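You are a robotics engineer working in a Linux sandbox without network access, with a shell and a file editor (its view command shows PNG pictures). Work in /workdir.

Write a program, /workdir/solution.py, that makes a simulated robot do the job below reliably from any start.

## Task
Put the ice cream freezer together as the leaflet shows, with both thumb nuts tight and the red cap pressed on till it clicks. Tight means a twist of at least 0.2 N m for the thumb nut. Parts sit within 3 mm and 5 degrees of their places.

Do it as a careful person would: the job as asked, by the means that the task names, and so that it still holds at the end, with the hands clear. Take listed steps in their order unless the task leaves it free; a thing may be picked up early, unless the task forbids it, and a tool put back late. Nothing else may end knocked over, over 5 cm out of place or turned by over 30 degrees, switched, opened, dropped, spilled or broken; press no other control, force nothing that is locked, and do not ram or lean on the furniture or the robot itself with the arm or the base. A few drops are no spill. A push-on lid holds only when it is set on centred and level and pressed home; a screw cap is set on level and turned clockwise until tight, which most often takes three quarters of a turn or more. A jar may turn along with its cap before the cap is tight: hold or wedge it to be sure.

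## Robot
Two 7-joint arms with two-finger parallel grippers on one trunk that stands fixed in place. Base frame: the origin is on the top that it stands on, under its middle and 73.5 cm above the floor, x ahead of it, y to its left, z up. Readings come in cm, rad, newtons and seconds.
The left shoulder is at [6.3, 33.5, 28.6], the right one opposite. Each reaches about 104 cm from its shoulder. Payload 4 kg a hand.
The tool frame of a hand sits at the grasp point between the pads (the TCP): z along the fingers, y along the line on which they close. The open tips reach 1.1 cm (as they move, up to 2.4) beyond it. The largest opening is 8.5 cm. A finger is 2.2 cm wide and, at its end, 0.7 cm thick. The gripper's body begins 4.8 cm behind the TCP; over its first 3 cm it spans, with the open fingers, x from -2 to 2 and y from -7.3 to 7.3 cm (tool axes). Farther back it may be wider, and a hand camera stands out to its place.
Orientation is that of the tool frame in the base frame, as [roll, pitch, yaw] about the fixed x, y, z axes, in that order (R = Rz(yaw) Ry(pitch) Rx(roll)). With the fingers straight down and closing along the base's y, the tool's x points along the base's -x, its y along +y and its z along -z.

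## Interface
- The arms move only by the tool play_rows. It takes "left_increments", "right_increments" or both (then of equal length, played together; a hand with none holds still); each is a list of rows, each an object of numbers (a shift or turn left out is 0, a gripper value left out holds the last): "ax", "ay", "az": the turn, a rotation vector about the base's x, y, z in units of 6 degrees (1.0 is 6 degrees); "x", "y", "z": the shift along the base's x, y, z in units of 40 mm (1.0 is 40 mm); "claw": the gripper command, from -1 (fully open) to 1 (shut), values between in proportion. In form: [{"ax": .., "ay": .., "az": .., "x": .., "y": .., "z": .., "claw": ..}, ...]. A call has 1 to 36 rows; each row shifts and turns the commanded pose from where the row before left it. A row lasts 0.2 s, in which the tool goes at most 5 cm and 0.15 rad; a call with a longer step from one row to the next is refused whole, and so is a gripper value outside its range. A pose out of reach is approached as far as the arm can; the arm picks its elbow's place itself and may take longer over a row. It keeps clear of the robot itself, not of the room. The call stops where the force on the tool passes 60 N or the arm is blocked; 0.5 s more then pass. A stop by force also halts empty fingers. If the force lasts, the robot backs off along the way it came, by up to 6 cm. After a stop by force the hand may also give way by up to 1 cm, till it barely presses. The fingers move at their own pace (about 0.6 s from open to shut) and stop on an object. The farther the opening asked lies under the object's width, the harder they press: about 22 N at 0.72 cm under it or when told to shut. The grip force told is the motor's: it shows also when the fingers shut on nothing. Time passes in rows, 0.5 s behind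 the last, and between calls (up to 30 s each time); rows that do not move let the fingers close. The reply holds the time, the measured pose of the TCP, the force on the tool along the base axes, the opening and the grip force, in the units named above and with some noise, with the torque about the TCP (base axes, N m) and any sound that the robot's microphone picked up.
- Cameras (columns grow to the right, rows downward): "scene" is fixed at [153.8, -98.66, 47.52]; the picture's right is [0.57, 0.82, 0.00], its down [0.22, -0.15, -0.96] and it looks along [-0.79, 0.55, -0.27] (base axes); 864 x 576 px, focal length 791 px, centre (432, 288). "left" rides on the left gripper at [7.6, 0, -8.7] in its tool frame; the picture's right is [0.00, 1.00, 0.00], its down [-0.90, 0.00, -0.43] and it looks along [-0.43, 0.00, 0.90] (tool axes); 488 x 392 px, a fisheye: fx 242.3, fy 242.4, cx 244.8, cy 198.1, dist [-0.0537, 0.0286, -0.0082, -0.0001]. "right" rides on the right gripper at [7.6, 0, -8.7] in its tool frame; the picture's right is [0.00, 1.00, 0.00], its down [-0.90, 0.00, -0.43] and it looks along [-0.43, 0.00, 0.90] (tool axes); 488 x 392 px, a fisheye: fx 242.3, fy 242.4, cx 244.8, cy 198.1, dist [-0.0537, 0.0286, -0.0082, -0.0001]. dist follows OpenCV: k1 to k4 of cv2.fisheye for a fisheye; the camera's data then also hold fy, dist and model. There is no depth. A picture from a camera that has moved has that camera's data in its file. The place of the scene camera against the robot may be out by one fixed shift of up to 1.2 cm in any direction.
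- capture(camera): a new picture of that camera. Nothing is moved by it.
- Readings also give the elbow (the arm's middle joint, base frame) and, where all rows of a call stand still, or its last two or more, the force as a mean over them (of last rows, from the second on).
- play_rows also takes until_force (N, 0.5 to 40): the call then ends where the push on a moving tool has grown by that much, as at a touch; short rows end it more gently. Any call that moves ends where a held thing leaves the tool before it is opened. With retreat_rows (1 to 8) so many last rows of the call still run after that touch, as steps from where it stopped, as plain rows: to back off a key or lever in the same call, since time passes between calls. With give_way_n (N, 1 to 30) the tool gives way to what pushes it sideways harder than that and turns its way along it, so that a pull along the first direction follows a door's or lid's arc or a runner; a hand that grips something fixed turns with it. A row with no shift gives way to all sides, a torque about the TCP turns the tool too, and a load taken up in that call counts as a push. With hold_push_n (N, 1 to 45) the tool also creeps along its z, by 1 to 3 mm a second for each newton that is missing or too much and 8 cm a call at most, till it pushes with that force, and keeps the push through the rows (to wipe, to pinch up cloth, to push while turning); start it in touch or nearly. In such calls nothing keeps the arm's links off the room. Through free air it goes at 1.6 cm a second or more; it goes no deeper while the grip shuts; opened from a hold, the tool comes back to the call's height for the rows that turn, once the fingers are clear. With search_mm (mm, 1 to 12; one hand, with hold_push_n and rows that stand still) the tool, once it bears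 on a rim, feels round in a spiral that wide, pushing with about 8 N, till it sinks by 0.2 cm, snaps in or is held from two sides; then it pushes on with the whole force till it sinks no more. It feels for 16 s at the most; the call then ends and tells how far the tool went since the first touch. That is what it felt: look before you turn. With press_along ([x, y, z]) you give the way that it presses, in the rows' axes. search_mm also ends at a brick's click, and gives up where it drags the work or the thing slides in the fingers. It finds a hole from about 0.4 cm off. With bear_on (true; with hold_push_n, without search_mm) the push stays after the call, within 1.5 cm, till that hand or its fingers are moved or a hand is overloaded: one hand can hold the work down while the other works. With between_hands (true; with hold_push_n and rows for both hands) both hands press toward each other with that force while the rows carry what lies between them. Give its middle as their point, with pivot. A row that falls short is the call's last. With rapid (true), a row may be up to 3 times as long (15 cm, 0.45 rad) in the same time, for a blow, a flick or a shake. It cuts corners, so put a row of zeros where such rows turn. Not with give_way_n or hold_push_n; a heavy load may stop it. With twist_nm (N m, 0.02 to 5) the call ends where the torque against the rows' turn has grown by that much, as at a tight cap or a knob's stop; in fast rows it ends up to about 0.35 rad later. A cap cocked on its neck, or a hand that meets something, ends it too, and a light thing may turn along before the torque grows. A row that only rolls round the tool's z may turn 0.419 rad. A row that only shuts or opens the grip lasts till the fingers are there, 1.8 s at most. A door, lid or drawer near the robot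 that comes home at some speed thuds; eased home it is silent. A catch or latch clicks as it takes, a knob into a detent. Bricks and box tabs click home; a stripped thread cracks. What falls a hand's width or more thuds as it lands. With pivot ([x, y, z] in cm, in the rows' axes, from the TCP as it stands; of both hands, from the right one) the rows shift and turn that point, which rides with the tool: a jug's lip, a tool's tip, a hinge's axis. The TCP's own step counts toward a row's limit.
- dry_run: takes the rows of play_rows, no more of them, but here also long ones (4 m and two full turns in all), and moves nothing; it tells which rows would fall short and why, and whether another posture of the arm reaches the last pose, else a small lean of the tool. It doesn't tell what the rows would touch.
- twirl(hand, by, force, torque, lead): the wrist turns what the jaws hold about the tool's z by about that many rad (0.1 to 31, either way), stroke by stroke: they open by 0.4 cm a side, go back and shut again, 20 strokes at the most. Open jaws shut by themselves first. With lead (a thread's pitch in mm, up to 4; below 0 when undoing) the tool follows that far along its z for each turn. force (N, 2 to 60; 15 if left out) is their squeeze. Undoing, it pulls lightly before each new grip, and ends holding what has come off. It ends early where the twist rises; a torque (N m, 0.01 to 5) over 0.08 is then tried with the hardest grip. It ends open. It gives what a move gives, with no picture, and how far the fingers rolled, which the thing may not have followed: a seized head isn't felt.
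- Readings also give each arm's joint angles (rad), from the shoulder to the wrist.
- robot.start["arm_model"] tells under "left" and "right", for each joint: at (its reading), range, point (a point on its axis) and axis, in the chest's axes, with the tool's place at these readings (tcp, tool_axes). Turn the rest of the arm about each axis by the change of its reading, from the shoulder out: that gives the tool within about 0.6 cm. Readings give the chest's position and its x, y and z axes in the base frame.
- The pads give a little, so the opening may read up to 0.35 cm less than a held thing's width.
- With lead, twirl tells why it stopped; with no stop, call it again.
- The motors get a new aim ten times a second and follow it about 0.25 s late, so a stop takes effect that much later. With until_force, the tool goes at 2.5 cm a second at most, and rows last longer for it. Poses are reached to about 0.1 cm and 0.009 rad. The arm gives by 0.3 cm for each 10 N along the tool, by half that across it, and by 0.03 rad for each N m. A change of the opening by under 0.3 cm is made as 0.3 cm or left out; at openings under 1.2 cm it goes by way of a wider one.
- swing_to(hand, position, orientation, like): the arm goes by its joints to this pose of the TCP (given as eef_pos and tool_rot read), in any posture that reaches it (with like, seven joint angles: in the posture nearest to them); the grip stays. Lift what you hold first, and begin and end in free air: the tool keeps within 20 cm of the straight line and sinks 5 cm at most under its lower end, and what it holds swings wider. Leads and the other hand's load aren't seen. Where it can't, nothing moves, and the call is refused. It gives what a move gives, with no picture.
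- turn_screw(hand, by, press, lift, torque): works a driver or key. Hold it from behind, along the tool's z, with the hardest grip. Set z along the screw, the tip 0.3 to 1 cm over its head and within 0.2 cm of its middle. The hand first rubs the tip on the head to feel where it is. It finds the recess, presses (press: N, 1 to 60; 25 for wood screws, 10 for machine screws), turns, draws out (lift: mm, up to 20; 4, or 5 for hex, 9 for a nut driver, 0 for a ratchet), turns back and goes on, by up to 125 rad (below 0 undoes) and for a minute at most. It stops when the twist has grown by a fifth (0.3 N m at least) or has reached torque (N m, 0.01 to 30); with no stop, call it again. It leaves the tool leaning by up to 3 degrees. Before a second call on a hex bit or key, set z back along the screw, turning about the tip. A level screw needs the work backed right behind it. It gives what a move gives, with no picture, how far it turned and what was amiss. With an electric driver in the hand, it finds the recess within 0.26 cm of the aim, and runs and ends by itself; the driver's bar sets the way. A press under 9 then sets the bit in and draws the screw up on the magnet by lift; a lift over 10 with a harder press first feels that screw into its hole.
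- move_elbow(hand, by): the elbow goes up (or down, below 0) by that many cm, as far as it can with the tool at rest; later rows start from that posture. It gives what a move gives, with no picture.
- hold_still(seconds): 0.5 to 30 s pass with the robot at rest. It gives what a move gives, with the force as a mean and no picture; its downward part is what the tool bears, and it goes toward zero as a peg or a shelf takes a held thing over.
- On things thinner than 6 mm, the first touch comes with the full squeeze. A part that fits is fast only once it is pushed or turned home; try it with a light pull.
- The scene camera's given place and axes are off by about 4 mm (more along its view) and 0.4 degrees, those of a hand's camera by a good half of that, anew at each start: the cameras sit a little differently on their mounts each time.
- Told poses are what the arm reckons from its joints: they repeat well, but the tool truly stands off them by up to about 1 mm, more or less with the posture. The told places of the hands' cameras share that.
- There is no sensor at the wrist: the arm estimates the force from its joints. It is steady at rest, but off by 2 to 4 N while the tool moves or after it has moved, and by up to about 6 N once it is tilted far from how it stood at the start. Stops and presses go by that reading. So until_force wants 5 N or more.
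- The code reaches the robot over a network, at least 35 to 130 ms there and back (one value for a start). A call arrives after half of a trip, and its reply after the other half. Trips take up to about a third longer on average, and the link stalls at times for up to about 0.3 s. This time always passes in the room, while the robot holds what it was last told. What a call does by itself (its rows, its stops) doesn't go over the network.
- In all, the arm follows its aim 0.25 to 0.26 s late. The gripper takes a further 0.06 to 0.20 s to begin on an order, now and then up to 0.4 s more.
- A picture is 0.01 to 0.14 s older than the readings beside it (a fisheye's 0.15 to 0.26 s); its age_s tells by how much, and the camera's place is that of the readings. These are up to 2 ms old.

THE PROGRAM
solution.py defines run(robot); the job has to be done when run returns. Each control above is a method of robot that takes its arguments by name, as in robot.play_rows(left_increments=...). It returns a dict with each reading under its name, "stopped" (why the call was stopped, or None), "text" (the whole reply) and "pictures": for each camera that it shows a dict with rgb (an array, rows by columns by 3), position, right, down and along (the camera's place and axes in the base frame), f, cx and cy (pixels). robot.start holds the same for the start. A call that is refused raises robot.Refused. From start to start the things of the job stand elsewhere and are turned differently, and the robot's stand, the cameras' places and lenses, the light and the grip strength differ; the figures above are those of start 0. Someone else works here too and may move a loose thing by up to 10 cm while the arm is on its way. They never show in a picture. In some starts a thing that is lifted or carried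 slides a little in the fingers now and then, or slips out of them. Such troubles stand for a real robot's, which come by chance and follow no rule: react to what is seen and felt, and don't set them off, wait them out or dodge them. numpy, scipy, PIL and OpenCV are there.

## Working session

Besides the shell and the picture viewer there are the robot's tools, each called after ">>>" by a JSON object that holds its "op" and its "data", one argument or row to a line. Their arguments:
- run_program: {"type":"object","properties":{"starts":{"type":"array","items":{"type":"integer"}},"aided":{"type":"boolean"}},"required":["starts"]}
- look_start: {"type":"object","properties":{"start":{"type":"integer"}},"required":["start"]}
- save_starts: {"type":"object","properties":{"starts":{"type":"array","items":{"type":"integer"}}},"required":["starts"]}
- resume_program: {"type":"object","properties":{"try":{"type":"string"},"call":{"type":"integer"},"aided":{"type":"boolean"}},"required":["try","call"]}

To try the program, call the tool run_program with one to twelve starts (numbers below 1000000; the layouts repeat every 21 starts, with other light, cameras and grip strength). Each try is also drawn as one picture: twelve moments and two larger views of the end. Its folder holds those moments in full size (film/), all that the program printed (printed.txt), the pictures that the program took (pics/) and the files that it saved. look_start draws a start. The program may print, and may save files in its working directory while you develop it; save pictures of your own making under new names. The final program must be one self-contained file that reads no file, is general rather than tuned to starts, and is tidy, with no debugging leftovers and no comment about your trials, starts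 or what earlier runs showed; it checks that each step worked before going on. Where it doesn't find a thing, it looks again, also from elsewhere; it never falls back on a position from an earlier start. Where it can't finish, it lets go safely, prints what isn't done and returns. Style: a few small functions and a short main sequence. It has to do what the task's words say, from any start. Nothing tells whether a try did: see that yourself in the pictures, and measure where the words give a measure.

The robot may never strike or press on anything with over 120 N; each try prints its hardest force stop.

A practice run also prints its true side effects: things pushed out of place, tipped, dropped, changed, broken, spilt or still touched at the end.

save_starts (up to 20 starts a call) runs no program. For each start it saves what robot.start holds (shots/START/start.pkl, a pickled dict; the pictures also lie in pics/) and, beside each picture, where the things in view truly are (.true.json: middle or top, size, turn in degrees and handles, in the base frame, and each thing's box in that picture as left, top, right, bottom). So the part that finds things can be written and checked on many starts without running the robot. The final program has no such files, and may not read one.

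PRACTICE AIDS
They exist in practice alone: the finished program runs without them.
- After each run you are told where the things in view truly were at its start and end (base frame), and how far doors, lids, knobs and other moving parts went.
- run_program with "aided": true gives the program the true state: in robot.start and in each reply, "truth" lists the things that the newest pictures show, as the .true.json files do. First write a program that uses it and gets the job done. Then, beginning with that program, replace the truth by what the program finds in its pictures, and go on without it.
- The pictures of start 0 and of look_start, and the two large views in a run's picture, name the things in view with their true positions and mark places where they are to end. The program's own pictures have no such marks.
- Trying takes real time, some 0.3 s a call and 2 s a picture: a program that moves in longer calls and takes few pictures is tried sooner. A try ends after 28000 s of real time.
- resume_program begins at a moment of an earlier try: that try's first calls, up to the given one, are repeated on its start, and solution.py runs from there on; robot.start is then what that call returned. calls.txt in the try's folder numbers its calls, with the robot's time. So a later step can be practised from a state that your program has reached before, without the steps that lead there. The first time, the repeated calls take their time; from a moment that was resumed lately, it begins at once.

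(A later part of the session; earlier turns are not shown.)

```bash
cd /workdir; cat src/c_vision.py src/d_arm.py
```

```text
# ---------------------------------------------------------------- pictures

GOOD_FIT, FAIR_FIT = 0.56, 0.4
SHADES = {  # each colour as it runs from deep shade to glare, in RGB
    BLUE: [(35, 52, 75), (70, 100, 135), (91, 129, 168), (111, 154, 190), (160, 195, 225)],
    WOOD: [(70, 48, 28), (134, 96, 58), (165, 126, 78), (195, 158, 102), (222, 200, 165)],
    PINE: [(12, 3, 1), (50, 18, 4), (100, 52, 13), (141, 88, 35), (190, 135, 75)],
    GREEN: [(10, 29, 22), (30, 64, 46), (44, 90, 64), (67, 110, 88), (165, 190, 172)],
    RED: [(48, 7, 11), (92, 16, 18), (144, 26, 24), (175, 50, 48), (210, 125, 125)],
    BRASS: [(150, 90, 10), (95, 55, 5), (37, 29, 6), (78, 57, 9), (125, 94, 20), (200, 168, 55), (255, 230, 95),
            (254, 252, 200), (255, 255, 255)],
    CREAM: [(110, 104, 72), (154, 143, 102), (192, 186, 140), (215, 209, 163), (245, 240, 204), (232, 218, 160),
            (205, 190, 130), (160, 143, 90)],
    STEEL: [(33, 41, 52), (50, 62, 78), (75, 84, 95), (110, 110, 112), (205, 205, 208)],
    TIN: [(3, 3, 3), (20, 21, 22), (26, 39, 54), (48, 66, 90), (71, 98, 130), (100, 118, 138), (170, 175, 182), (252, 252, 255),
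          (160, 157, 152), (97, 97, 100), (92, 79, 69), (42, 50, 62)],
    WHITE: [(85, 85, 85), (120, 120, 120), (152, 152, 150), (185, 186, 185), (235, 235, 233)],
    BROWN: [(26, 10, 7), (52, 23, 12), (89, 44, 23), (123, 68, 45), (165, 118, 98)],
    BLACK: [(2, 2, 2), (8, 8, 7), (16, 17, 16), (30, 31, 29), (60, 60, 57)],
}


@lru_cache(None)
def colour_evidence():
    """For each RGB value (in steps of 8), how much it speaks for each colour against board and table: -1 to 1.

    One more row at the end stands for pixels that tell nothing.
    """
    rgb = 8.0 * np.indices((32, 32, 32)).reshape(3, -1).T + 3.5
    to_tints = np.array([[0.4, 0.4, 0.4], [0.7, 0, -0.7], [0.9, -1.8, 0.9]]).T
    likeness = np.zeros((len(rgb), len(SHADES)))
    for colour, shades in SHADES.items():
        for shade in np.concatenate([np.linspace(a, b, 5) for a, b in zip(shades, shades[1:])]):
            spread = 5 + 0.06 * shade.mean()
            likeness[:, colour] += (1 + (((rgb - shade) @ to_tints / spread) ** 2).sum(1) / 6) ** -4.5 / spread ** 3
    ground = 2 * likeness[:, [BLUE, WOOD]].sum(1, keepdims=True) - 2 * likeness * np.isin(list(SHADES), (BLUE, WOOD)) + 2e-5
    return np.vstack([(likeness - ground) / (likeness + ground), np.zeros(len(SHADES))]).astype(np.float32)


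def camera_pose(picture):
    axes = np.column_stack([picture["right"], picture["down"], picture["along"]])
    return pose(picture["position"], Rotation.from_matrix(axes).as_matrix())


class View:
    """One picture of the hand's fisheye camera. Its riders are the hand and what that held, as they stood."""

    def __init__(self, picture, riders, mount):
        self.told, self.riders, self.mount = camera_pose(picture), riders, mount
        self.focal, self.centre = np.array([picture["f"], picture["fy"]]), np.array([picture["cx"], picture["cy"]])
        self.lens = np.append(picture["dist"][::-1], 1)
        self.image = cv2.GaussianBlur(picture["rgb"].astype(np.float32), (0, 0), 0.7)

    @property
    def camera(self):
        return self.told @ self.mount

    @property
    def eye(self):
        return self.camera[:3, 3]

    def from_hand(self):
        """The same view in the tool frame."""
        view, hand = copy(self), self.riders[0]
        view.told, view.riders = inverse(hand.pose) @ self.told, [Thing(hand.name, hand.shape, pose())]
        return view

    def pixels(self, local):
        aside = np.maximum(np.hypot(local[..., 0], local[..., 1]), 1e-9)
        angle = np.minimum(np.arctan2(aside, local[..., 2]), 1.4)
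        return local[..., :2] * (angle * np.polyval(self.lens, angle ** 2) / aside)[..., None] * self.focal + self.centre

    def project(self, points, T=np.eye(4)):
        """The pixels of points that are given in the frame T."""
        return self.pixels(apply(inverse(self.camera) @ T, points))

    def shows(self, pixels):
        inside = (pixels > 4).all(-1) & (pixels < np.array(self.image.shape[1::-1]) - 5).all(-1)
        return inside & (np.linalg.norm((pixels - self.centre) / self.focal, axis=-1) < 1)

    def silhouette(self, things):
        mask = np.zeros(self.image.shape[:2], np.uint8)
        for thing in things:
            for hull, _ in thing.shape.solids:
                ends = hull.edges()[:, :2]
                pixels = self.project(np.linspace(ends[:, 0], ends[:, 1], 5).reshape(-1, 3), thing.pose)
                if self.shows(pixels).any():
                    cv2.fillConvexPoly(mask, cv2.convexHull(np.int32(pixels.round())), 1)
        return cv2.dilate(mask, None) > 0

    def colour_codes(self, known):
        """Each pixel's row in colour_evidence, with the hand, the known things and the leaflet's paper blanked out."""
        codes = self.image.astype(int) // 8 @ [1024, 32, 1]
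        paper = self.silhouette([Thing("leaflet", LEAFLET_SIDE, pose())]) & (colour_evidence()[codes, WHITE] > -0.5)
        unseen = ~self.shows(np.dstack(np.indices(codes.shape)[::-1])) | self.silhouette([*self.riders, *known])
        return np.where(paper | unseen, -1, codes)

    def nearest_edges(self, pixels, across, reach):
        """How far across from some pixels the picture has its edge, and how clear that is (0 to 1)."""
        steps, along = np.arange(-reach - 1, reach + 1.01, 0.5), across[:, ::-1] * [1, -1]
        strips = [(pixels + side * along)[:, None] + steps[:, None] * across[:, None] for side in (-1, 0, 1)]
        profile = np.mean([cv2.remap(self.image, strip.astype(np.float32), None, cv2.INTER_CUBIC) for strip in strips], 0)
        slope = np.linalg.norm(profile[:, 2:] - profile[:, :-2], axis=2)
        before, here, after, steps = slope[:, :-2], slope[:, 1:-1], slope[:, 2:], steps[2:-2]
        merit = ((here >= before) & (here > after)) * np.sqrt(here) * np.exp(-(steps / reach) ** 2)
        best = np.arange(len(pixels)), merit.argmax(1)
        offsets = steps[best[1]] + 0.25 * (before - after)[best] / np.minimum((before - 2 * here + after)[best], -1e-6)
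        return np.where(merit[best] > 0, offsets, reach), np.clip((here[best] - 3) / 12, 0, 1) * (merit[best] > 0)


def outline(shape, T, view, others):
    """Which edge points of a shape a view shows, and how much each counts: the contour most."""
    eye = apply(inverse(T), view.eye[None])[0]
    left, right = (shape.faces * unit(eye - shape.edge)).sum(2)
    chosen = np.flatnonzero((left * right < 0) | (shape.sharp & (np.minimum(left, right) > 0.15)))
    chosen = chosen[view.shows(view.project(shape.edge[chosen], T))]
    points = shape.edge[chosen] + 0.04 * unit(shape.faces[:, chosen].sum(0))
    hidden = shape.hides(points, eye)
    for other in (*view.riders, *others):
        hidden |= other.hides(apply(T, points), view.eye)
    chosen = chosen[~hidden]
    return chosen, np.where((left * right)[chosen] < 0, 1, 0.3)


def edge_misfit(shape, T, view, chosen, reach):
    """The picture's edges against the shape's: offsets in pixels, clearness, and their change with a nudge of T."""
    points = shape.edge[chosen]
    pixels = view.project(points, T)
    slopes = np.stack([view.project(points + 0.01 * axis, T) - pixels for axis in np.eye(3)], 1) / 0.01
    across = unit(np.einsum("nk,nkd->nd", shape.tangent[chosen], slopes))[:, ::-1] * [1, -1]
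    by_shift = np.einsum("nkd,nd->nk", slopes, across)
    return *view.nearest_edges(pixels, across, reach), np.hstack([by_shift, np.cross(points, by_shift)])


def refine(shape, T, views, others, doubt, reaches=(4, 3, 2, 1.5, 1.5), calibrate=False):
    """Fit a pose to the edges in some views, staying within its doubt.

    Returns the pose and the share of its outline that lies on edges. With calibrate, the camera's mount is fitted too.
    """
    doubts = block_diag(doubt, doubt_of((0.25, 0.25, 0.5), 0.004) * (1 if calibrate else 1e-4))
    stiffness = inverse(doubts @ doubts.T)
    start, share = T, 0.0
    for count, reach in enumerate(reaches):
        if count % 2 == 0:
            outlines = [outline(shape, T, view, others) for view in views]
        gone = np.append(step_of(inverse(start) @ T), step_of(views[0].mount) * calibrate)
        matrix, pull, matched, total = stiffness.copy(), -stiffness @ gone, 0.0, 20.0
        for view, (chosen, counts) in zip(views, outlines):
            if len(chosen):
                offsets, clearness, slopes = edge_misfit(shape, T, view, chosen, reach)
                slopes = np.hstack([slopes, -slopes @ step_change(inverse(T) @ view.camera)])
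                weights = 2 * counts * clearness / (1 + (3 * offsets / reach) ** 2) ** 2
                matrix, pull = matrix + slopes.T * weights @ slopes, pull + slopes.T * weights @ offsets
                matched, total = matched + counts * clearness @ np.exp(-offsets ** 2), total + counts.sum()
        step, share = np.linalg.solve(matrix, pull), matched / total
        T = T @ nudge(step[:6])
        if calibrate:
            views[0].mount[:] = views[0].mount @ nudge(step[6:])
    return T, share


def refit(shape, T, views, others, doubt, tries=20, enough=GOOD_FIT):
    """Like refine, but a fit that is not good enough is tried again from other starts, up to three times its doubt away."""
    best = refine(shape, T, views, others, doubt)
    for step in np.random.default_rng(0).uniform(-1, 1, (tries, 6)) * np.linspace(1.5, 3, tries)[:, None]:
        if best[1] < enough:
            best = max(best, refine(shape, T @ nudge(doubt @ step), views, others, doubt, (8, 6, 4, 3, 2, 1.5, 1.5)),
                       key=lambda fit: fit[1] - 0.002 * np.sum(np.linalg.solve(doubt, step_of(inverse(T) @ fit[0])) ** 2))
    return best


def doubt_of(shift, spin, frame=np.eye(4)):
    """How unsure a pose is, as a matrix: by some cm along and some rad about the axes of a frame that is given in it."""
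    return step_change(frame) * np.maximum([*np.broadcast_to(shift, 3), *np.broadcast_to(spin, 3)], 1e-3)


# ---------------------------------------------------------------- finding a shape in pictures

STANDING, LYING, TUMBLED = np.array([(0, 0, 1), (0.5, 1, 0.5), (1, 1, 1)])  # ways to lie: how freely a shape turns about its axes


class Search:
    """Looks for a shape between two corners in some views: by its colours first, then by its edges.

    Between corners that are above the table, it may lie in or on the known things.
    """

    def __init__(self, shape, low, high, views, known, board):
        self.shape, self.low, self.high = shape, np.array(low, float), np.array(high, float)
        self.views, self.known, self.board, self.aloft = views, known, board, self.low[2] > 0
        self.codes = [view.colour_codes([thing for thing in known if thing.shape is shape or not self.aloft]) for view in views]
        self.rng = np.random.default_rng(len(views))

    def evidence(self, points, poses, colours):
        """For each view, how well its pixels agree with the colours of points, and how near these are."""
        for view, codes in zip(self.views, self.codes):
            local = apply(inverse(view.camera) @ poses, points)
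            column, row = np.moveaxis((view.pixels(local) + 0.5).astype(int), -1, 0)
            found = codes[row.clip(0, len(codes) - 1), column.clip(0, codes.shape[1] - 1)]
            yield colour_evidence()[found, colours], 900 / np.einsum("...k,...k", local, local).clip(100)

    def votes(self, points):
        """How many views show the shape's main colour at points, less those that do not."""
        return sum(agreement for agreement, _ in self.evidence(points, pose(), self.shape.main_colour))

    def coverage(self, poses, count=SAMPLES):
        """How much of the pictures the shape at each pose covers: with the right colours less the wrong, and in all."""
        shape, right, whole = self.shape, 0, 1e-6
        centres = apply(poses, shape.middle[None])[:, 0]
        for view, (agreement, nearness) in zip(self.views, self.evidence(shape.skin[:count], poses, shape.colour[:count])):
            side = (np.einsum("nk,nkd->nd", view.eye - centres, poses[:, :3, :3]) @ SIDES.T).argmax(1)
            sizes = nearness * shape.seen[side, :count]
            right = right + (sizes * np.maximum(agreement, 0.4 * agreement)).mean(1)
            whole = whole + (sizes * (agreement != 0)).mean(1)
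        return right - np.linalg.norm(centres - centres.clip(self.low, self.high), axis=1), whole

    def settle(self, poses, aloft):
        """The poses, set down on the board or the table; a share of them may stay aloft."""
        corners = apply(poses, self.shape.corners[::1 + len(self.shape.corners) // 70])
        lift = (ground_height(self.board, corners) - corners[..., 2]).max(-1)
        return pose(np.where(self.rng.random(lift.shape) < aloft + self.aloft, lift.clip(0), lift)[..., None] * Z) @ poses

    def seeds(self, way):
        """Poses strewn over the places that show the shape's main colour."""
        shape, rng, count = self.shape, self.rng, 3000 if way is TUMBLED else 1500
        points = rng.uniform(self.low, self.high, (int(np.clip(30 * np.prod(self.high - self.low) / shape.area, 1e4, 1e5)), 3))
        odds = self.votes(points).clip(0.03, 3) ** 4
        spots = rng.choice(points, count, p=odds / odds.sum())
        turns = turn(rng.uniform(0, 7, (count, 1)) * Z) @ turn(np.pi / 2 * (way is LYING) * X)
        if way is TUMBLED:
            turns = pose(axes=Rotation.random(count, rng).as_matrix())
        poses = pose(spots) @ turns @ pose(-rng.choice(shape.skin[shape.colour == shape.main_colour], count))
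        return self.settle(poses, 0.3 * (way is TUMBLED))

    def shaken(self, poses, scale, way):
        """Each pose changed at random about the shape's middle."""
        shape, size = self.shape, poses.shape[:-2] + (6,)
        steps = self.rng.normal(size=size) * self.rng.random(size) ** 2 * scale * [*[shape.radius ** 0.7] * 3, *way]
        return self.settle(poses @ pose(shape.middle) @ nudge(steps) @ pose(-shape.middle), 0.4 * (way is TUMBLED))

    def improve(self, poses, scale, way):
        """For each pose, the best of some random changes to it, and its merit."""
        changed = self.shaken(np.repeat(poses[:, None], 24, 1), scale, way)
        changed[:, 0] = poses
        merits = self.coverage(changed.reshape(-1, 4, 4))[0].reshape(-1, 24)
        return changed[np.arange(len(poses)), merits.argmax(1)], merits.max(1)

    def candidates(self, way):
        """Some unlike poses in one way to lie that agree well with the colours."""
        poses, count = self.seeds(way), 6 if way is TUMBLED else 4
        merits = self.coverage(poses, SAMPLES // 3)[0]
        for keep, scale in zip((60, 60, 40, 30, 24, 24, 24, 20, 20, 20), np.geomspace(0.9, 0.12, 10)):
            poses, merits = self.improve(poses[np.argsort(-merits)[:keep]], scale, way)
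        poses = poses[np.argsort(-merits)[:3 * count]]
        return poses[spread_out(apply(poses, self.shape.radius * np.array([0 * Z, Z])).reshape(-1, 6), count)[:count]]

    def fit(self, T, loose):
        """A pose fitted to the edges, after its quality (0 to 1), which also weighs its colours and whether there is room for it."""
        radius = self.shape.radius
        doubt = doubt_of(0.3 * radius ** 0.5 * np.array([1, 1, loose]), 0.3 * np.array([loose, loose, 1]))
        T, share = refine(self.shape, T, self.views, self.known, doubt, np.geomspace(3.5 + 0.6 * min(radius, 20), 1.5, 6))
        right, whole = self.coverage(T[None])
        skin = apply(T, self.shape.skin[:SAMPLES])
        gaps = [thing.shape.distance(apply(inverse(thing.pose), skin)) for thing in (self.board, *self.known)]
        sunk = np.mean(np.min([skin[:, 2], *gaps], 0) < -0.3)
        return share * np.clip(0.5 + right[0] / whole[0], 0, 1) * max(1 - 2 * sunk, 0) * (1 - 0.02 * tilt_of(T)), T

    def best(self, loose, patience):
        """The likeliest pose after its quality; a poor one is shaken and fitted again. What is loose may lie any way up."""
        shape, ways = self.shape, (STANDING, LYING, TUMBLED) if loose else (STANDING,)
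        fits = [self.fit(T, loose) for way in ways for T in self.candidates(way)]
        flip = pose(shape.middle) @ turn(np.pi * X) @ pose(-shape.middle)
        fits += [self.fit(T @ flip, loose) for _, T in fits if loose]
        for _ in range(patience):
            fits.sort(key=lambda fit: -fit[0])
            if fits[0][0] < GOOD_FIT:
                fits.append(self.fit(self.shaken(fits[int(4 * self.rng.random() ** 2)][1], 3 / shape.radius ** 0.85, ways[-1]), loose))
        return max(fits, key=lambda fit: fit[0])


def find_board(views, known):
    """The pose of the board, from its blue as seen from above, and how well it fits."""
    grid = np.dstack(np.meshgrid(*(np.arange(low, high, 0.5) for low, high in TABLE.T[:2]), BOARD_TOP))
    blue = cv2.morphologyEx(np.uint8(Search(BOARD, *TABLE, views, known, None).votes(grid) > 0.5), cv2.MORPH_OPEN, np.ones((5, 5)))
    centre, size, angle = cv2.minAreaRect(np.float32(grid[blue > 0, :2]))
    T = pose([*centre, 0]) @ turn(np.radians(angle + 90 * (size[0] < size[1])) * Z)
    return refine(BOARD, T, views, known, doubt_of(X + Y, 0.1 * Z), np.geomspace(14, 2, 8))


def within_rim(board, points):
    """How far points lie within the board's rim, as seen from above."""
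    return (BOARD.corners.max(0) - np.abs(apply(inverse(board.pose), points)))[..., :2].min(-1)


def ground_height(board, points):
    """The height of the board or the bare table under points."""
    return 0 * points[..., 2] if board.pose is None else BOARD_TOP * (within_rim(board, points) > 0)


# ---------------------------------------------------------------- the arm

UPPER_ARM, FOREARM, HAND_LENGTH = 42.08, 31.43, 30.95
JOINT_MARGIN = np.array([0.1, 0.1, 0.1, 0.06, 0.1, 0.08, 0.2])


def rows_between(start, goal, stride):
    """The rows of a straight move, each at most a stride long."""
    shift, spin = (goal - start)[:3, 3], step_of(goal @ inverse(start))[3:]
    count = int(max(np.linalg.norm(shift) / stride, np.linalg.norm(spin) / 0.1)) + 1
    values = np.concatenate([shift / 4, np.degrees(spin) / 6]) / count
    return [dict(zip(("x", "y", "z", "ax", "ay", "az"), values.tolist()))] * count


class Arm:
    """One arm: its readings, its kinematics and its plain moves."""

    def __init__(self, robot, side):
        self.robot, self.side, self.reply, self.sounds = robot, side, robot.start, []
        model = robot.start["arm_model"][side]
        chest = pose(robot.start["chest position"], np.transpose(robot.start["chest axes"]))
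        self.zero, self.limits = np.array(model["at"]), np.array(model["range"])
        self.pivots, self.axes = apply(chest, np.array(model["point"])), unit(model["axis"]) @ chest[:3, :3].T
        self.home = chest @ pose(model["tcp"], Rotation.from_matrix(np.transpose(model["tool_axes"])).as_matrix())
        self.shoulder = np.append(self.pivots[0, :2], self.pivots[1, 2])

    def read(self, name):
        return np.array(self.reply[f"{self.side}_{name}"], float)

    @property
    def tool(self):
        return pose(self.read("eef_pos"), Rotation.from_euler("xyz", self.read("tool_rot")).as_matrix())

    @property
    def opening(self):
        return float(self.read("grip_width"))

    def tool_at(self, joints):
        T = np.eye(4)
        for pivot, axis, angle in zip(self.pivots, self.axes, (joints - self.zero).T):
            T = T @ pose(pivot) @ turn(np.multiply.outer(angle, axis)) @ pose(-pivot)
        return T @ self.home

    def posture(self, tools):
        """The joint angles, with the elbow up, that reach tool poses."""
        x, y, z = np.moveaxis(tools[..., :3, 3] - HAND_LENGTH * tools[..., :3, 2] - self.shoulder, -1, 0)
        out, pan = np.hypot(x, y), np.arctan2(y, x)
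        elbow = np.arccos(np.clip((out ** 2 + z ** 2 - UPPER_ARM ** 2 - FOREARM ** 2) / (2 * UPPER_ARM * FOREARM), -1, 1))
        lift = np.arctan2(out, z) - np.arctan2(FOREARM * np.sin(elbow), UPPER_ARM + FOREARM * np.cos(elbow))
        M = turn(-np.multiply.outer(lift + elbow, Y)) @ turn(-np.multiply.outer(pan, Z)) @ tools
        side = np.where(M[..., 0, 2] < -0.5 * np.abs(M[..., 1, 2]), -1, 1)
        roll = -np.arctan2(side * M[..., 1, 2], side * M[..., 0, 2])
        spin = np.arctan2(side * M[..., 2, 1], side * M[..., 2, 0])
        return np.stack([pan, lift, 0 * pan, elbow, roll, side * tilt_of(M), spin], -1)

    def keeps_posture(self, path):
        """Whether the joints stay near those postures along a straight move, in which they move as little as they can."""
        postures = self.posture(path)
        joints = self.read("joint angles") if np.allclose(path[0], self.tool) else postures[0]
        for tool, posture in zip(path[1:], postures[1:]):
            nudged = self.tool_at(joints + 1e-4 * np.eye(8, 7, -1))
            steps = step_of(inverse(nudged[0]) @ np.array([*nudged[1:], tool]))
            joints = joints + 1e-4 * np.linalg.pinv(steps[:7].T) @ steps[7]
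            if np.abs(joints - posture).max() > 0.8 or (joints != joints.clip(*self.limits.T)).any():
                return False
        return True

    def strain(self, tools):
        """How awkward tool poses are for the arm: 0 at ease, infinite out of reach."""
        joints = self.posture(tools)
        room = np.minimum(joints - self.limits[:, 0], self.limits[:, 1] - joints) - JOINT_MARGIN
        room[..., 3] = np.minimum(room[..., 3], joints[..., 3] - 0.3)
        locked_wrist = np.exp(-(joints[..., 5] / 0.3) ** 2)
        cost = np.exp(-np.abs(room) / 0.2).sum(-1) + 2 * locked_wrist + joints ** 2 @ [0.3, 0, 0, 0, 0.1, 0, 0.04]
        return np.where((room > 0).all(-1), cost, np.inf)

    def within_reach(self, tool):
        """The pose, leaned about the finger tips no more than the arm needs to get there."""
        tips, axis = tool @ pose(2 * Z), unit(np.cross(tool[:3, 3] - self.shoulder, Z))
        tools = pose(tips[:3, 3]) @ turn(np.outer(np.arange(0, 0.25, 0.005), axis)) @ pose(-tips[:3, 3]) @ tool
        return tools[np.isfinite(self.strain(tools)).argmax()]

    def call(self, control, **arguments):
        """Use one of the robot's controls; returns why it was stopped, or an empty text."""
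        try:
            self.reply = getattr(self.robot, control)(**arguments)
        except self.robot.Refused as refusal:
            raise Trouble(f"{control} was refused: {refusal}") from refusal
        self.sounds += [row for row in self.reply["text"].splitlines() if "heard" in row]
        return self.reply["stopped"] or ""

    def play(self, rows, **options):
        for first in range(0, len(rows), 36):
            stopped = self.call("play_rows", **{f"{self.side}_increments": rows[first:first + 36]}, **options)
            if stopped:
                return stopped
        return ""

    def move(self, *goals, stride=3.0, **options):
        """Go straight from pose to pose; returns why the arm was stopped, if it was."""
        return self.play([row for leg in zip((self.tool, *goals), goals) for row in rows_between(*leg, stride)], **options)

    def settle(self, goal):
        """Go to a near pose and make up for what the arm falls short of it."""
        for _ in range(4):
            error = np.abs(step_of(inverse(self.tool) @ goal))
            if error[:3].max() > 0.02 or error[3:].max() > 0.002:
                self.move(goal, stride=1.0)

    def shift(self, by, **options):
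        return self.move(pose(by) @ self.tool, **options)

    def swing(self, joints):
        """Go to a posture by the joints, or, where the robot will not, in rows along the same way."""
        way = self.tool_at(np.linspace(self.read("joint angles"), joints, 20)[1:])
        try:
            return self.call("swing_to", hand=self.side, position=way[-1, :3, 3].tolist(), like=joints.tolist(),
                             orientation=Rotation.from_matrix(way[-1, :3, :3]).as_euler("xyz").tolist())
        except Trouble:
            return self.move(*way)

    def raise_elbow(self):
        """Bring the elbow back up if it has swung aside."""
        return self.call("move_elbow", hand=self.side, by=40) if abs(self.read("joint angles")[2]) > 0.25 else ""

    def grip(self, opening):
        self.play([{"claw": float(np.clip(1 - 2 * opening / FULL_OPENING, -1, 1))}])
```

```bash
cd /workdir; cat src/e_cell.py src/f_scout.py
```

```text
# ---------------------------------------------------------------- moving among the things

GUARD_N = 12.0


def some_way(legs):
    if legs is None:
        raise Trouble("there is no free way for the arm")
    return legs


class Obstacles:
    """The table and the things on it, as they stand at one moment."""

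    def __init__(self, board, things):
        cloud = np.concatenate([apply(thing.pose, thing.shape.cloud) for thing in (board, *things) if thing.pose is not None])
        self.cloud = cloud[np.unique((cloud / 0.4).round().astype(int) @ [1 << 20, 1 << 10, 1], return_index=True)[1]]
        self.to_board = None if board.pose is None else inverse(board.pose)

    def gap(self, body, T):
        """How far a body at a pose keeps from all of it, up to 5 cm."""
        corners, near = apply(T, body.corners), apply(inverse(T), self.cloud)
        near = near[((near > body.corners.min(0) - 5) & (near < body.corners.max(0) + 5)).all(1)]
        gaps = [corners[:, 2], body.distance(near), LEAFLET_SIDE.distance(corners)]
        if self.to_board is not None:
            gaps.append(BOARD.distance(apply(self.to_board, corners)))
        return np.concatenate(gaps).min(initial=5)


class Mover:
    """Moves the arm so that the hand and what it holds keep clear of all that is known."""

    def __init__(self, arm, board, things):
        self.arm, self.board, self.things = arm, board, things
        self.fixed = [Thing("mast", MAST, pose()), Thing("pedestal", PEDESTAL, pose(arm.shoulder * [1, 1, 0]))]
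        self.held, self.in_hand = None, None

    def standing(self, *others):
        """The things with a known place, but for the held one and those given."""
        return [thing for thing in self.things if thing.pose is not None and thing not in (self.held, *others)]

    def obstacles(self, *ignored):
        return Obstacles(self.board, self.standing(*ignored) + self.fixed)

    def hand(self, opening=None):
        return hand_body(round(4 * (self.arm.opening if opening is None else opening)) / 4)

    def load(self):
        """The hand and what it holds, each with its pose in the tool frame."""
        return [(self.hand(), pose())] + ([(self.held.shape, self.in_hand)] if self.held else [])

    def headroom(self, tools):
        """How far the hand and its load stay above the tallest thing."""
        tallest = max([20] + [apply(thing.pose, thing.shape.corners)[:, 2].max() for thing in self.standing()])
        return np.min([apply(tools @ mount, body.corners)[..., 2].min(-1) for body, mount in self.load()], 0) - tallest

    def gaps(self, tool, obstacles):
        """How clear the hand and its load are at a pose, up to the 2.5 cm that are wanted."""
        return np.array([min(2.5, obstacles.gap(body, tool @ mount)) for body, mount in self.load()])

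    def is_free(self, path, obstacles):
        """Whether the hand and its load keep clear along a path, or as clear as at its ends; its goal must not be cramped."""
        least = np.minimum(self.gaps(path[0], obstacles), self.gaps(path[-1], obstacles).clip(0.7)) - 0.2
        return all((self.gaps(tool, obstacles) > least).all() for tool in path[:0:-1])

    def is_straight(self, start, goal, obstacles):
        """Whether the arm can go straight from one pose to another."""
        path = line(start, goal, 3 + len(rows_between(start, goal, 2.0)))
        in_reach = np.isfinite(self.arm.strain(path))
        stays_in_reach = in_reach[-1] and (in_reach[1:] >= in_reach[:-1]).all()
        return stays_in_reach and self.arm.keeps_posture(path) and self.is_free(path, obstacles)

    def exposure(self, tools):
        """How far the load is, at tool poses, out of the board's middle, where it would be safe if it fell."""
        if not self.held:
            return 0
        return np.maximum(14 - within_rim(self.board, apply(tools @ self.in_hand, self.held.shape.middle[None])[..., 0, :]), 0)

    def way_up(self, tool, headroom, obstacles, steps=4):
        """The stops of a way from a pose to one above everything, or None."""
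        rise = headroom - self.headroom(tool)
        if rise < 0.2 or steps == 0:
            return [tool] if rise < 0.2 else None
        asides = [0 * Z] + [far * turn(a * Z)[:3, 0] for far in (4, 9, 16, 25) for a in around(8)]
        shifts = np.array([up * Z + aside for up in (rise, rise / 2, 1) for aside in asides])
        stops, least = pose(shifts) @ tool, self.gaps(tool, obstacles) - 0.2
        for k, in cheapest(self.arm.strain(stops) + self.exposure(stops) + 0.15 * np.hypot(*shifts.T[:2]) - shifts[:, 2]):
            if (self.gaps(stops[k], obstacles) > least).all() and self.is_straight(tool, stops[k], obstacles):
                rest = self.way_up(stops[k], headroom, obstacles, steps - 1)
                return rest and [tool, *rest]
        return None

    def swings(self, begin, end, obstacles):
        """Postures that lead from one to another above everything, with the arm folded if need be."""
        folds = [[np.array([ends[0], -0.3, 0, 1.6, 0, 1.84, spin]) for ends in (begin, end)]
                 for spin in ((begin[6] + end[6]) / 2, 0, 1.5, -1.5, 2.7, -2.7)]
        for stops in ([begin, *detour, end] for detour in [[], *folds]):
            path = self.arm.tool_at(np.concatenate([np.linspace(a, b, 20) for a, b in zip(stops, stops[1:])]))
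            if self.headroom(path).min() > 2 and self.is_free(path, obstacles):
                return stops[1:]
        return None

    def low_route(self, goal):
        """The legs of a way to a pose that is straight or rises only a little; or None."""
        start, obstacles = self.arm.tool, self.obstacles()
        for stops in ([goal], *([pose(rise * Z) @ start, pose(rise * Z) @ goal, goal] for rise in (4, 9))):
            if all(self.is_straight(*leg, obstacles) for leg in zip([start, *stops], stops)):
                return stops
        return None

    def route(self, goal):
        """The legs of a way to a pose, or None. A far one leads up, over and down; a load is swung only if it has to be."""
        start, joints, obstacles = self.arm.tool, self.arm.read("joint angles"), self.obstacles()
        if (self.held or np.abs(self.arm.posture(goal) - joints).max() < 1) and (legs := self.low_route(goal)):
            return legs
        for headroom in (3, 8):
            up, down = (self.way_up(tool, headroom, obstacles) for tool in (start, goal))
            if up and down and self.held and self.is_straight(up[-1], down[-1], obstacles):
                return [*up[1:], *down[::-1]]
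            if up and down and self.swings(self.arm.posture(up[-1]) if up[1:] else joints, self.arm.posture(down[-1]), obstacles):
                return [*up[1:], self.arm.posture(down[-1]), *down[-2::-1]]
        return None

    def check(self, stopped):
        if self.held and self.arm.opening < 0.15 or "left the tool" in stopped:
            if self.held:
                self.held.pose = pose((self.arm.tool @ self.in_hand)[:3, 3] * (X + Y) + BOARD_TOP * Z)
            self.held = None
            raise Trouble("it slipped out of the fingers")
        if stopped:
            raise Trouble(f"the arm was stopped: {stopped}")

    def glide(self, goal):
        """A straight move, gentle with a load; down among the things it is slow and ends at any touch."""
        way = (goal - self.arm.tool)[:3, 3]
        careful = way[2] < -0.3 * np.linalg.norm(way) and self.headroom(goal) < 2
        self.check(self.arm.move(goal, stride=1.0 if self.held else 2.0, **({"until_force": GUARD_N} if careful else {})))

    def follow(self, legs):
        """Go straight to each leg that is a pose, and swing to each that is a posture."""
        for leg in some_way(legs):
            if leg.ndim == 1:
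                for joints in some_way(self.swings(self.arm.read("joint angles"), leg, self.obstacles())):
                    self.check(self.arm.swing(joints))
            else:
                self.glide(leg)
                self.check(self.arm.raise_elbow())

    def travel(self, goal):
        self.follow(self.route(goal))

    def viewpoints(self, target, distance, eyes, spin):
        """Tool poses that aim the camera at a point, the best first."""
        leans = [0 * Z] + [lean * turn(a * Z)[:3, 0] for lean in (0.35, 0.7) for a in around(6)]
        axes = np.array([turn(lean) @ turn(yaw * Z) @ DOWN for lean in leans for yaw in around(8)])[:, None, None, :3, :3]
        gazes = unit(list(product((0, -0.2, -0.45), (-0.4, 0, 0.4), [1])))[:, None]
        ranges = distance * np.array([1, 1.3, 1.7])
        sights = (axes @ gazes[..., None])[..., 0]
        tools = pose(target - ranges[:, None] * sights - axes @ CAMERA, axes)
        joints = self.arm.posture(tools)
        cost = (self.arm.strain(tools) + tilt_of(tools @ DOWN) + 3 * ranges / distance + np.abs(gazes[..., 1])
                + 8 * np.maximum(sights[..., 2] + 0.75, 0) + 0.7 * np.abs(joints - self.arm.read("joint angles")).max(-1))
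        for eye in eyes:
            cost = cost + 4 * np.exp(8 * (sights @ unit(target - eye) - 1))
        if spin is not None:
            cost = cost + 3 * np.abs(joints[..., 6] - spin)
        return tools.reshape(-1, 4, 4)[np.argsort(cost, axis=None)[:np.isfinite(cost).sum()]]

    def face(self, target, distance, eyes, subject=None, spin=None):
        """Go where the camera sees a point, and not from the places it was seen from before."""
        tools, obstacles = self.viewpoints(target, distance, eyes, spin), self.obstacles()
        if subject is None:
            tools = tools[self.headroom(tools) > 3]
        others = self.standing(subject) + self.fixed if subject else []
        usable = (tool for screens in (others, []) for tool in tools if obstacles.gap(self.hand(), tool) > 3.5
                  and not any(screen.hides(target[None], apply(tool, CAMERA[None])).any() for screen in screens))
        self.follow(next(filter(None, map(self.route, islice(usable, 20))), None))


# ---------------------------------------------------------------- looking about

OVERVIEW_LINES = (-22, -30, -14)


class Scout:
    """Takes pictures with the hand's camera and keeps the poses of all things up to date."""

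    def __init__(self, mover, tub):
        self.mover, self.arm, self.board, self.tub, self.mount = mover, mover.arm, mover.board, tub, pose()
        self.camera_to_tool = inverse(camera_pose(self.arm.robot.start["pictures"][self.arm.side])) @ self.arm.tool
        self.eyes = []

    def snap(self):
        self.mover.check(self.arm.call("hold_still", seconds=0.5))
        picture = self.arm.robot.capture(camera=self.arm.side)["pictures"][self.arm.side]
        tool, held = camera_pose(picture) @ self.camera_to_tool, self.mover.held
        riders = [Thing("hand", gripper_body(round(4 * self.arm.opening) / 4), tool)]
        return View(picture, riders + ([Thing(held.name, held.shape, tool @ self.mover.in_hand)] if held else []), self.mount)

    def views_of(self, point, distance, spins, subject=None):
        """One view of a point for each angle of the wrist (None for any), each from another side."""
        views = []
        for spin in spins:
            self.mover.face(np.array(point, float), distance, self.eyes[-len(spins):], subject, spin)
            views.append(self.snap())
            self.eyes.append(views[-1].eye)
        return views

    def close_ups(self, thing):
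        return self.views_of(thing.centre, 17 + thing.shape.radius, [None] * 3, thing)

    def overview(self, y):
        return [view for x in (85, 58, 31, 4) for view in self.views_of((x, y, 0), 38, [None] * 2)]

    def others(self, thing):
        return self.mover.standing(thing) + self.mover.fixed

    def search(self, thing, views, near=None, decoys=(), patience=5):
        """Look for a thing in some views, near a point or all over the table; returns the quality and the pose."""
        low, high = TABLE if near is None else np.clip([near - 13, near + 13], *TABLE)
        top, known, loose = min(2 + 1.1 * thing.shape.radius, 14) * Z, [*self.others(thing), *decoys], thing is not self.tub
        found = Search(thing.shape, low, high + top, views, known, self.board).best(loose, patience)
        if loose and found[0] < FAIR_FIT:
            on_tub = Search(thing.shape, self.tub.centre - (11, 11, 8), self.tub.centre + 11, views, known, self.board)
            found = max(found, on_tub.best(loose, patience), key=lambda fit: fit[0] - 0.1 * (fit is not found))
        return found

    def survey(self):
        """Find the board, the tub and, roughly, all parts; the tub also shows how the camera sits on the hand."""
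        for y in OVERVIEW_LINES:
            self.tub.pose, views = None, self.overview(y)
            self.board.pose, _ = find_board(views, self.others(None))
            _, self.tub.pose = self.search(self.tub, views)
            views += self.views_of(self.tub.centre, 30, (-2.3, -0.8, 0.8, 2.3))
            self.tub.pose, fit = refine(TUB, self.tub.pose, views, self.others(self.tub), doubt_of(X + Y, 0.1 * Z),
                                        (10, 8, 6, 4, 3, 2, 2, 1.5, 1.5), calibrate=True)
            if fit > GOOD_FIT:
                self.board.pose, _ = find_board(views, self.others(None))
                for part in sorted(self.mover.things[1:], key=lambda part: -part.shape.area):
                    _, part.pose = self.search(part, views)
                return
            self.mount[:] = pose()
        raise Failure("the tub was not found")

    def examine(self, thing):
        """Measure a thing from close by, starting where it is thought to be; returns whether it was found."""
        for _ in range(3):
            aim = thing.centre
            quality, found = self.search(thing, self.close_ups(thing), aim, patience=60)
            if quality < FAIR_FIT / 2:
                break
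            if tilt_of(found) * thing.shape.radius < 0.15:
                found = level(found @ pose(thing.shape.middle)) @ pose(-thing.shape.middle)
            self.update(thing, found)
            if quality > FAIR_FIT and np.linalg.norm(thing.centre - aim) < 3:
                return True
        return False

    def locate(self, thing):
        """Measure a thing. Where it is not found, look over the whole table again."""
        decoys = []
        while not self.examine(thing):
            if len(decoys) == len(OVERVIEW_LINES):
                raise Failure(f"the {thing.name} was not found")
            self.update(thing, self.search(thing, self.overview(OVERVIEW_LINES[len(decoys)]), decoys=decoys, patience=30)[1])
            decoys.append(copy(thing))

    def update(self, thing, found):
        """Note a thing's new pose; all that is mounted goes with the tub."""
        if thing is self.tub:
            found = found @ turn(np.pi * (found[:3, 0] @ thing.pose[:3, 0] < 0) * Z)
            for part in self.mover.standing(thing):
                if part.mounted:
                    part.pose = found @ inverse(thing.pose) @ part.pose
        thing.pose = found

    def track(self, thing, views, doubt, shape=None, least=FAIR_FIT):
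        """Measure a thing that is about where it was, by its whole shape or a piece; returns whether it is there."""
        found, fit = refit(shape or thing.shape, thing.pose, views, self.others(thing), doubt)
        if fit > least:
            self.update(thing, found)
        return fit > least

    def track_tub(self, views):
        if not self.track(self.tub, views, doubt_of(0.3 * (X + Y), 0.03 * Z)):
            self.locate(self.tub)
            raise Trouble("the tub was not where it had been")

    def gauge_load(self, views, aside=0.03):
        """Measure how the held part lies in the fingers. It is taken to have swung or slid only if that fits clearly better."""
        mover, own = self.mover, [view.from_hand() for view in views]
        pads = inverse(mover.in_hand) @ pose((tip_reach(self.arm.opening) - 0.7) * Z)
        depth = -apply(inverse(pads), mover.held.shape.corners)[:, 2].min()
        found, fit, least = mover.in_hand, 0, -1
        for shift, spin, tries, handicap in (((aside, 0.05, 0), (0.003, 0.002, 0.04), 6, 0),  # firm
                                             ((aside, 0.05, 0), (0.005, 0.08, 0.02), 12, 0.04),  # swung
                                             ((0.1, 0.05, 0.45), (0.01, 0.06, 0.02), 30, 0.09),  # slid a little
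                                             ((0.1, 0.05, depth / 3), (0.01, 0.02, 0.02), 30, 0.16)):  # slid far
            other, share = refit(mover.held.shape, mover.in_hand, own, [], doubt_of(shift, spin, pads), tries, enough=0.7)
            if share - handicap > least:
                found, fit, least = other, share, share - handicap
        if fit > FAIR_FIT / 2:
            mover.in_hand = found
        for view in views:
            view.riders[1:] = [Thing(mover.held.name, mover.held.shape, view.riders[0].pose @ mover.in_hand)]
```

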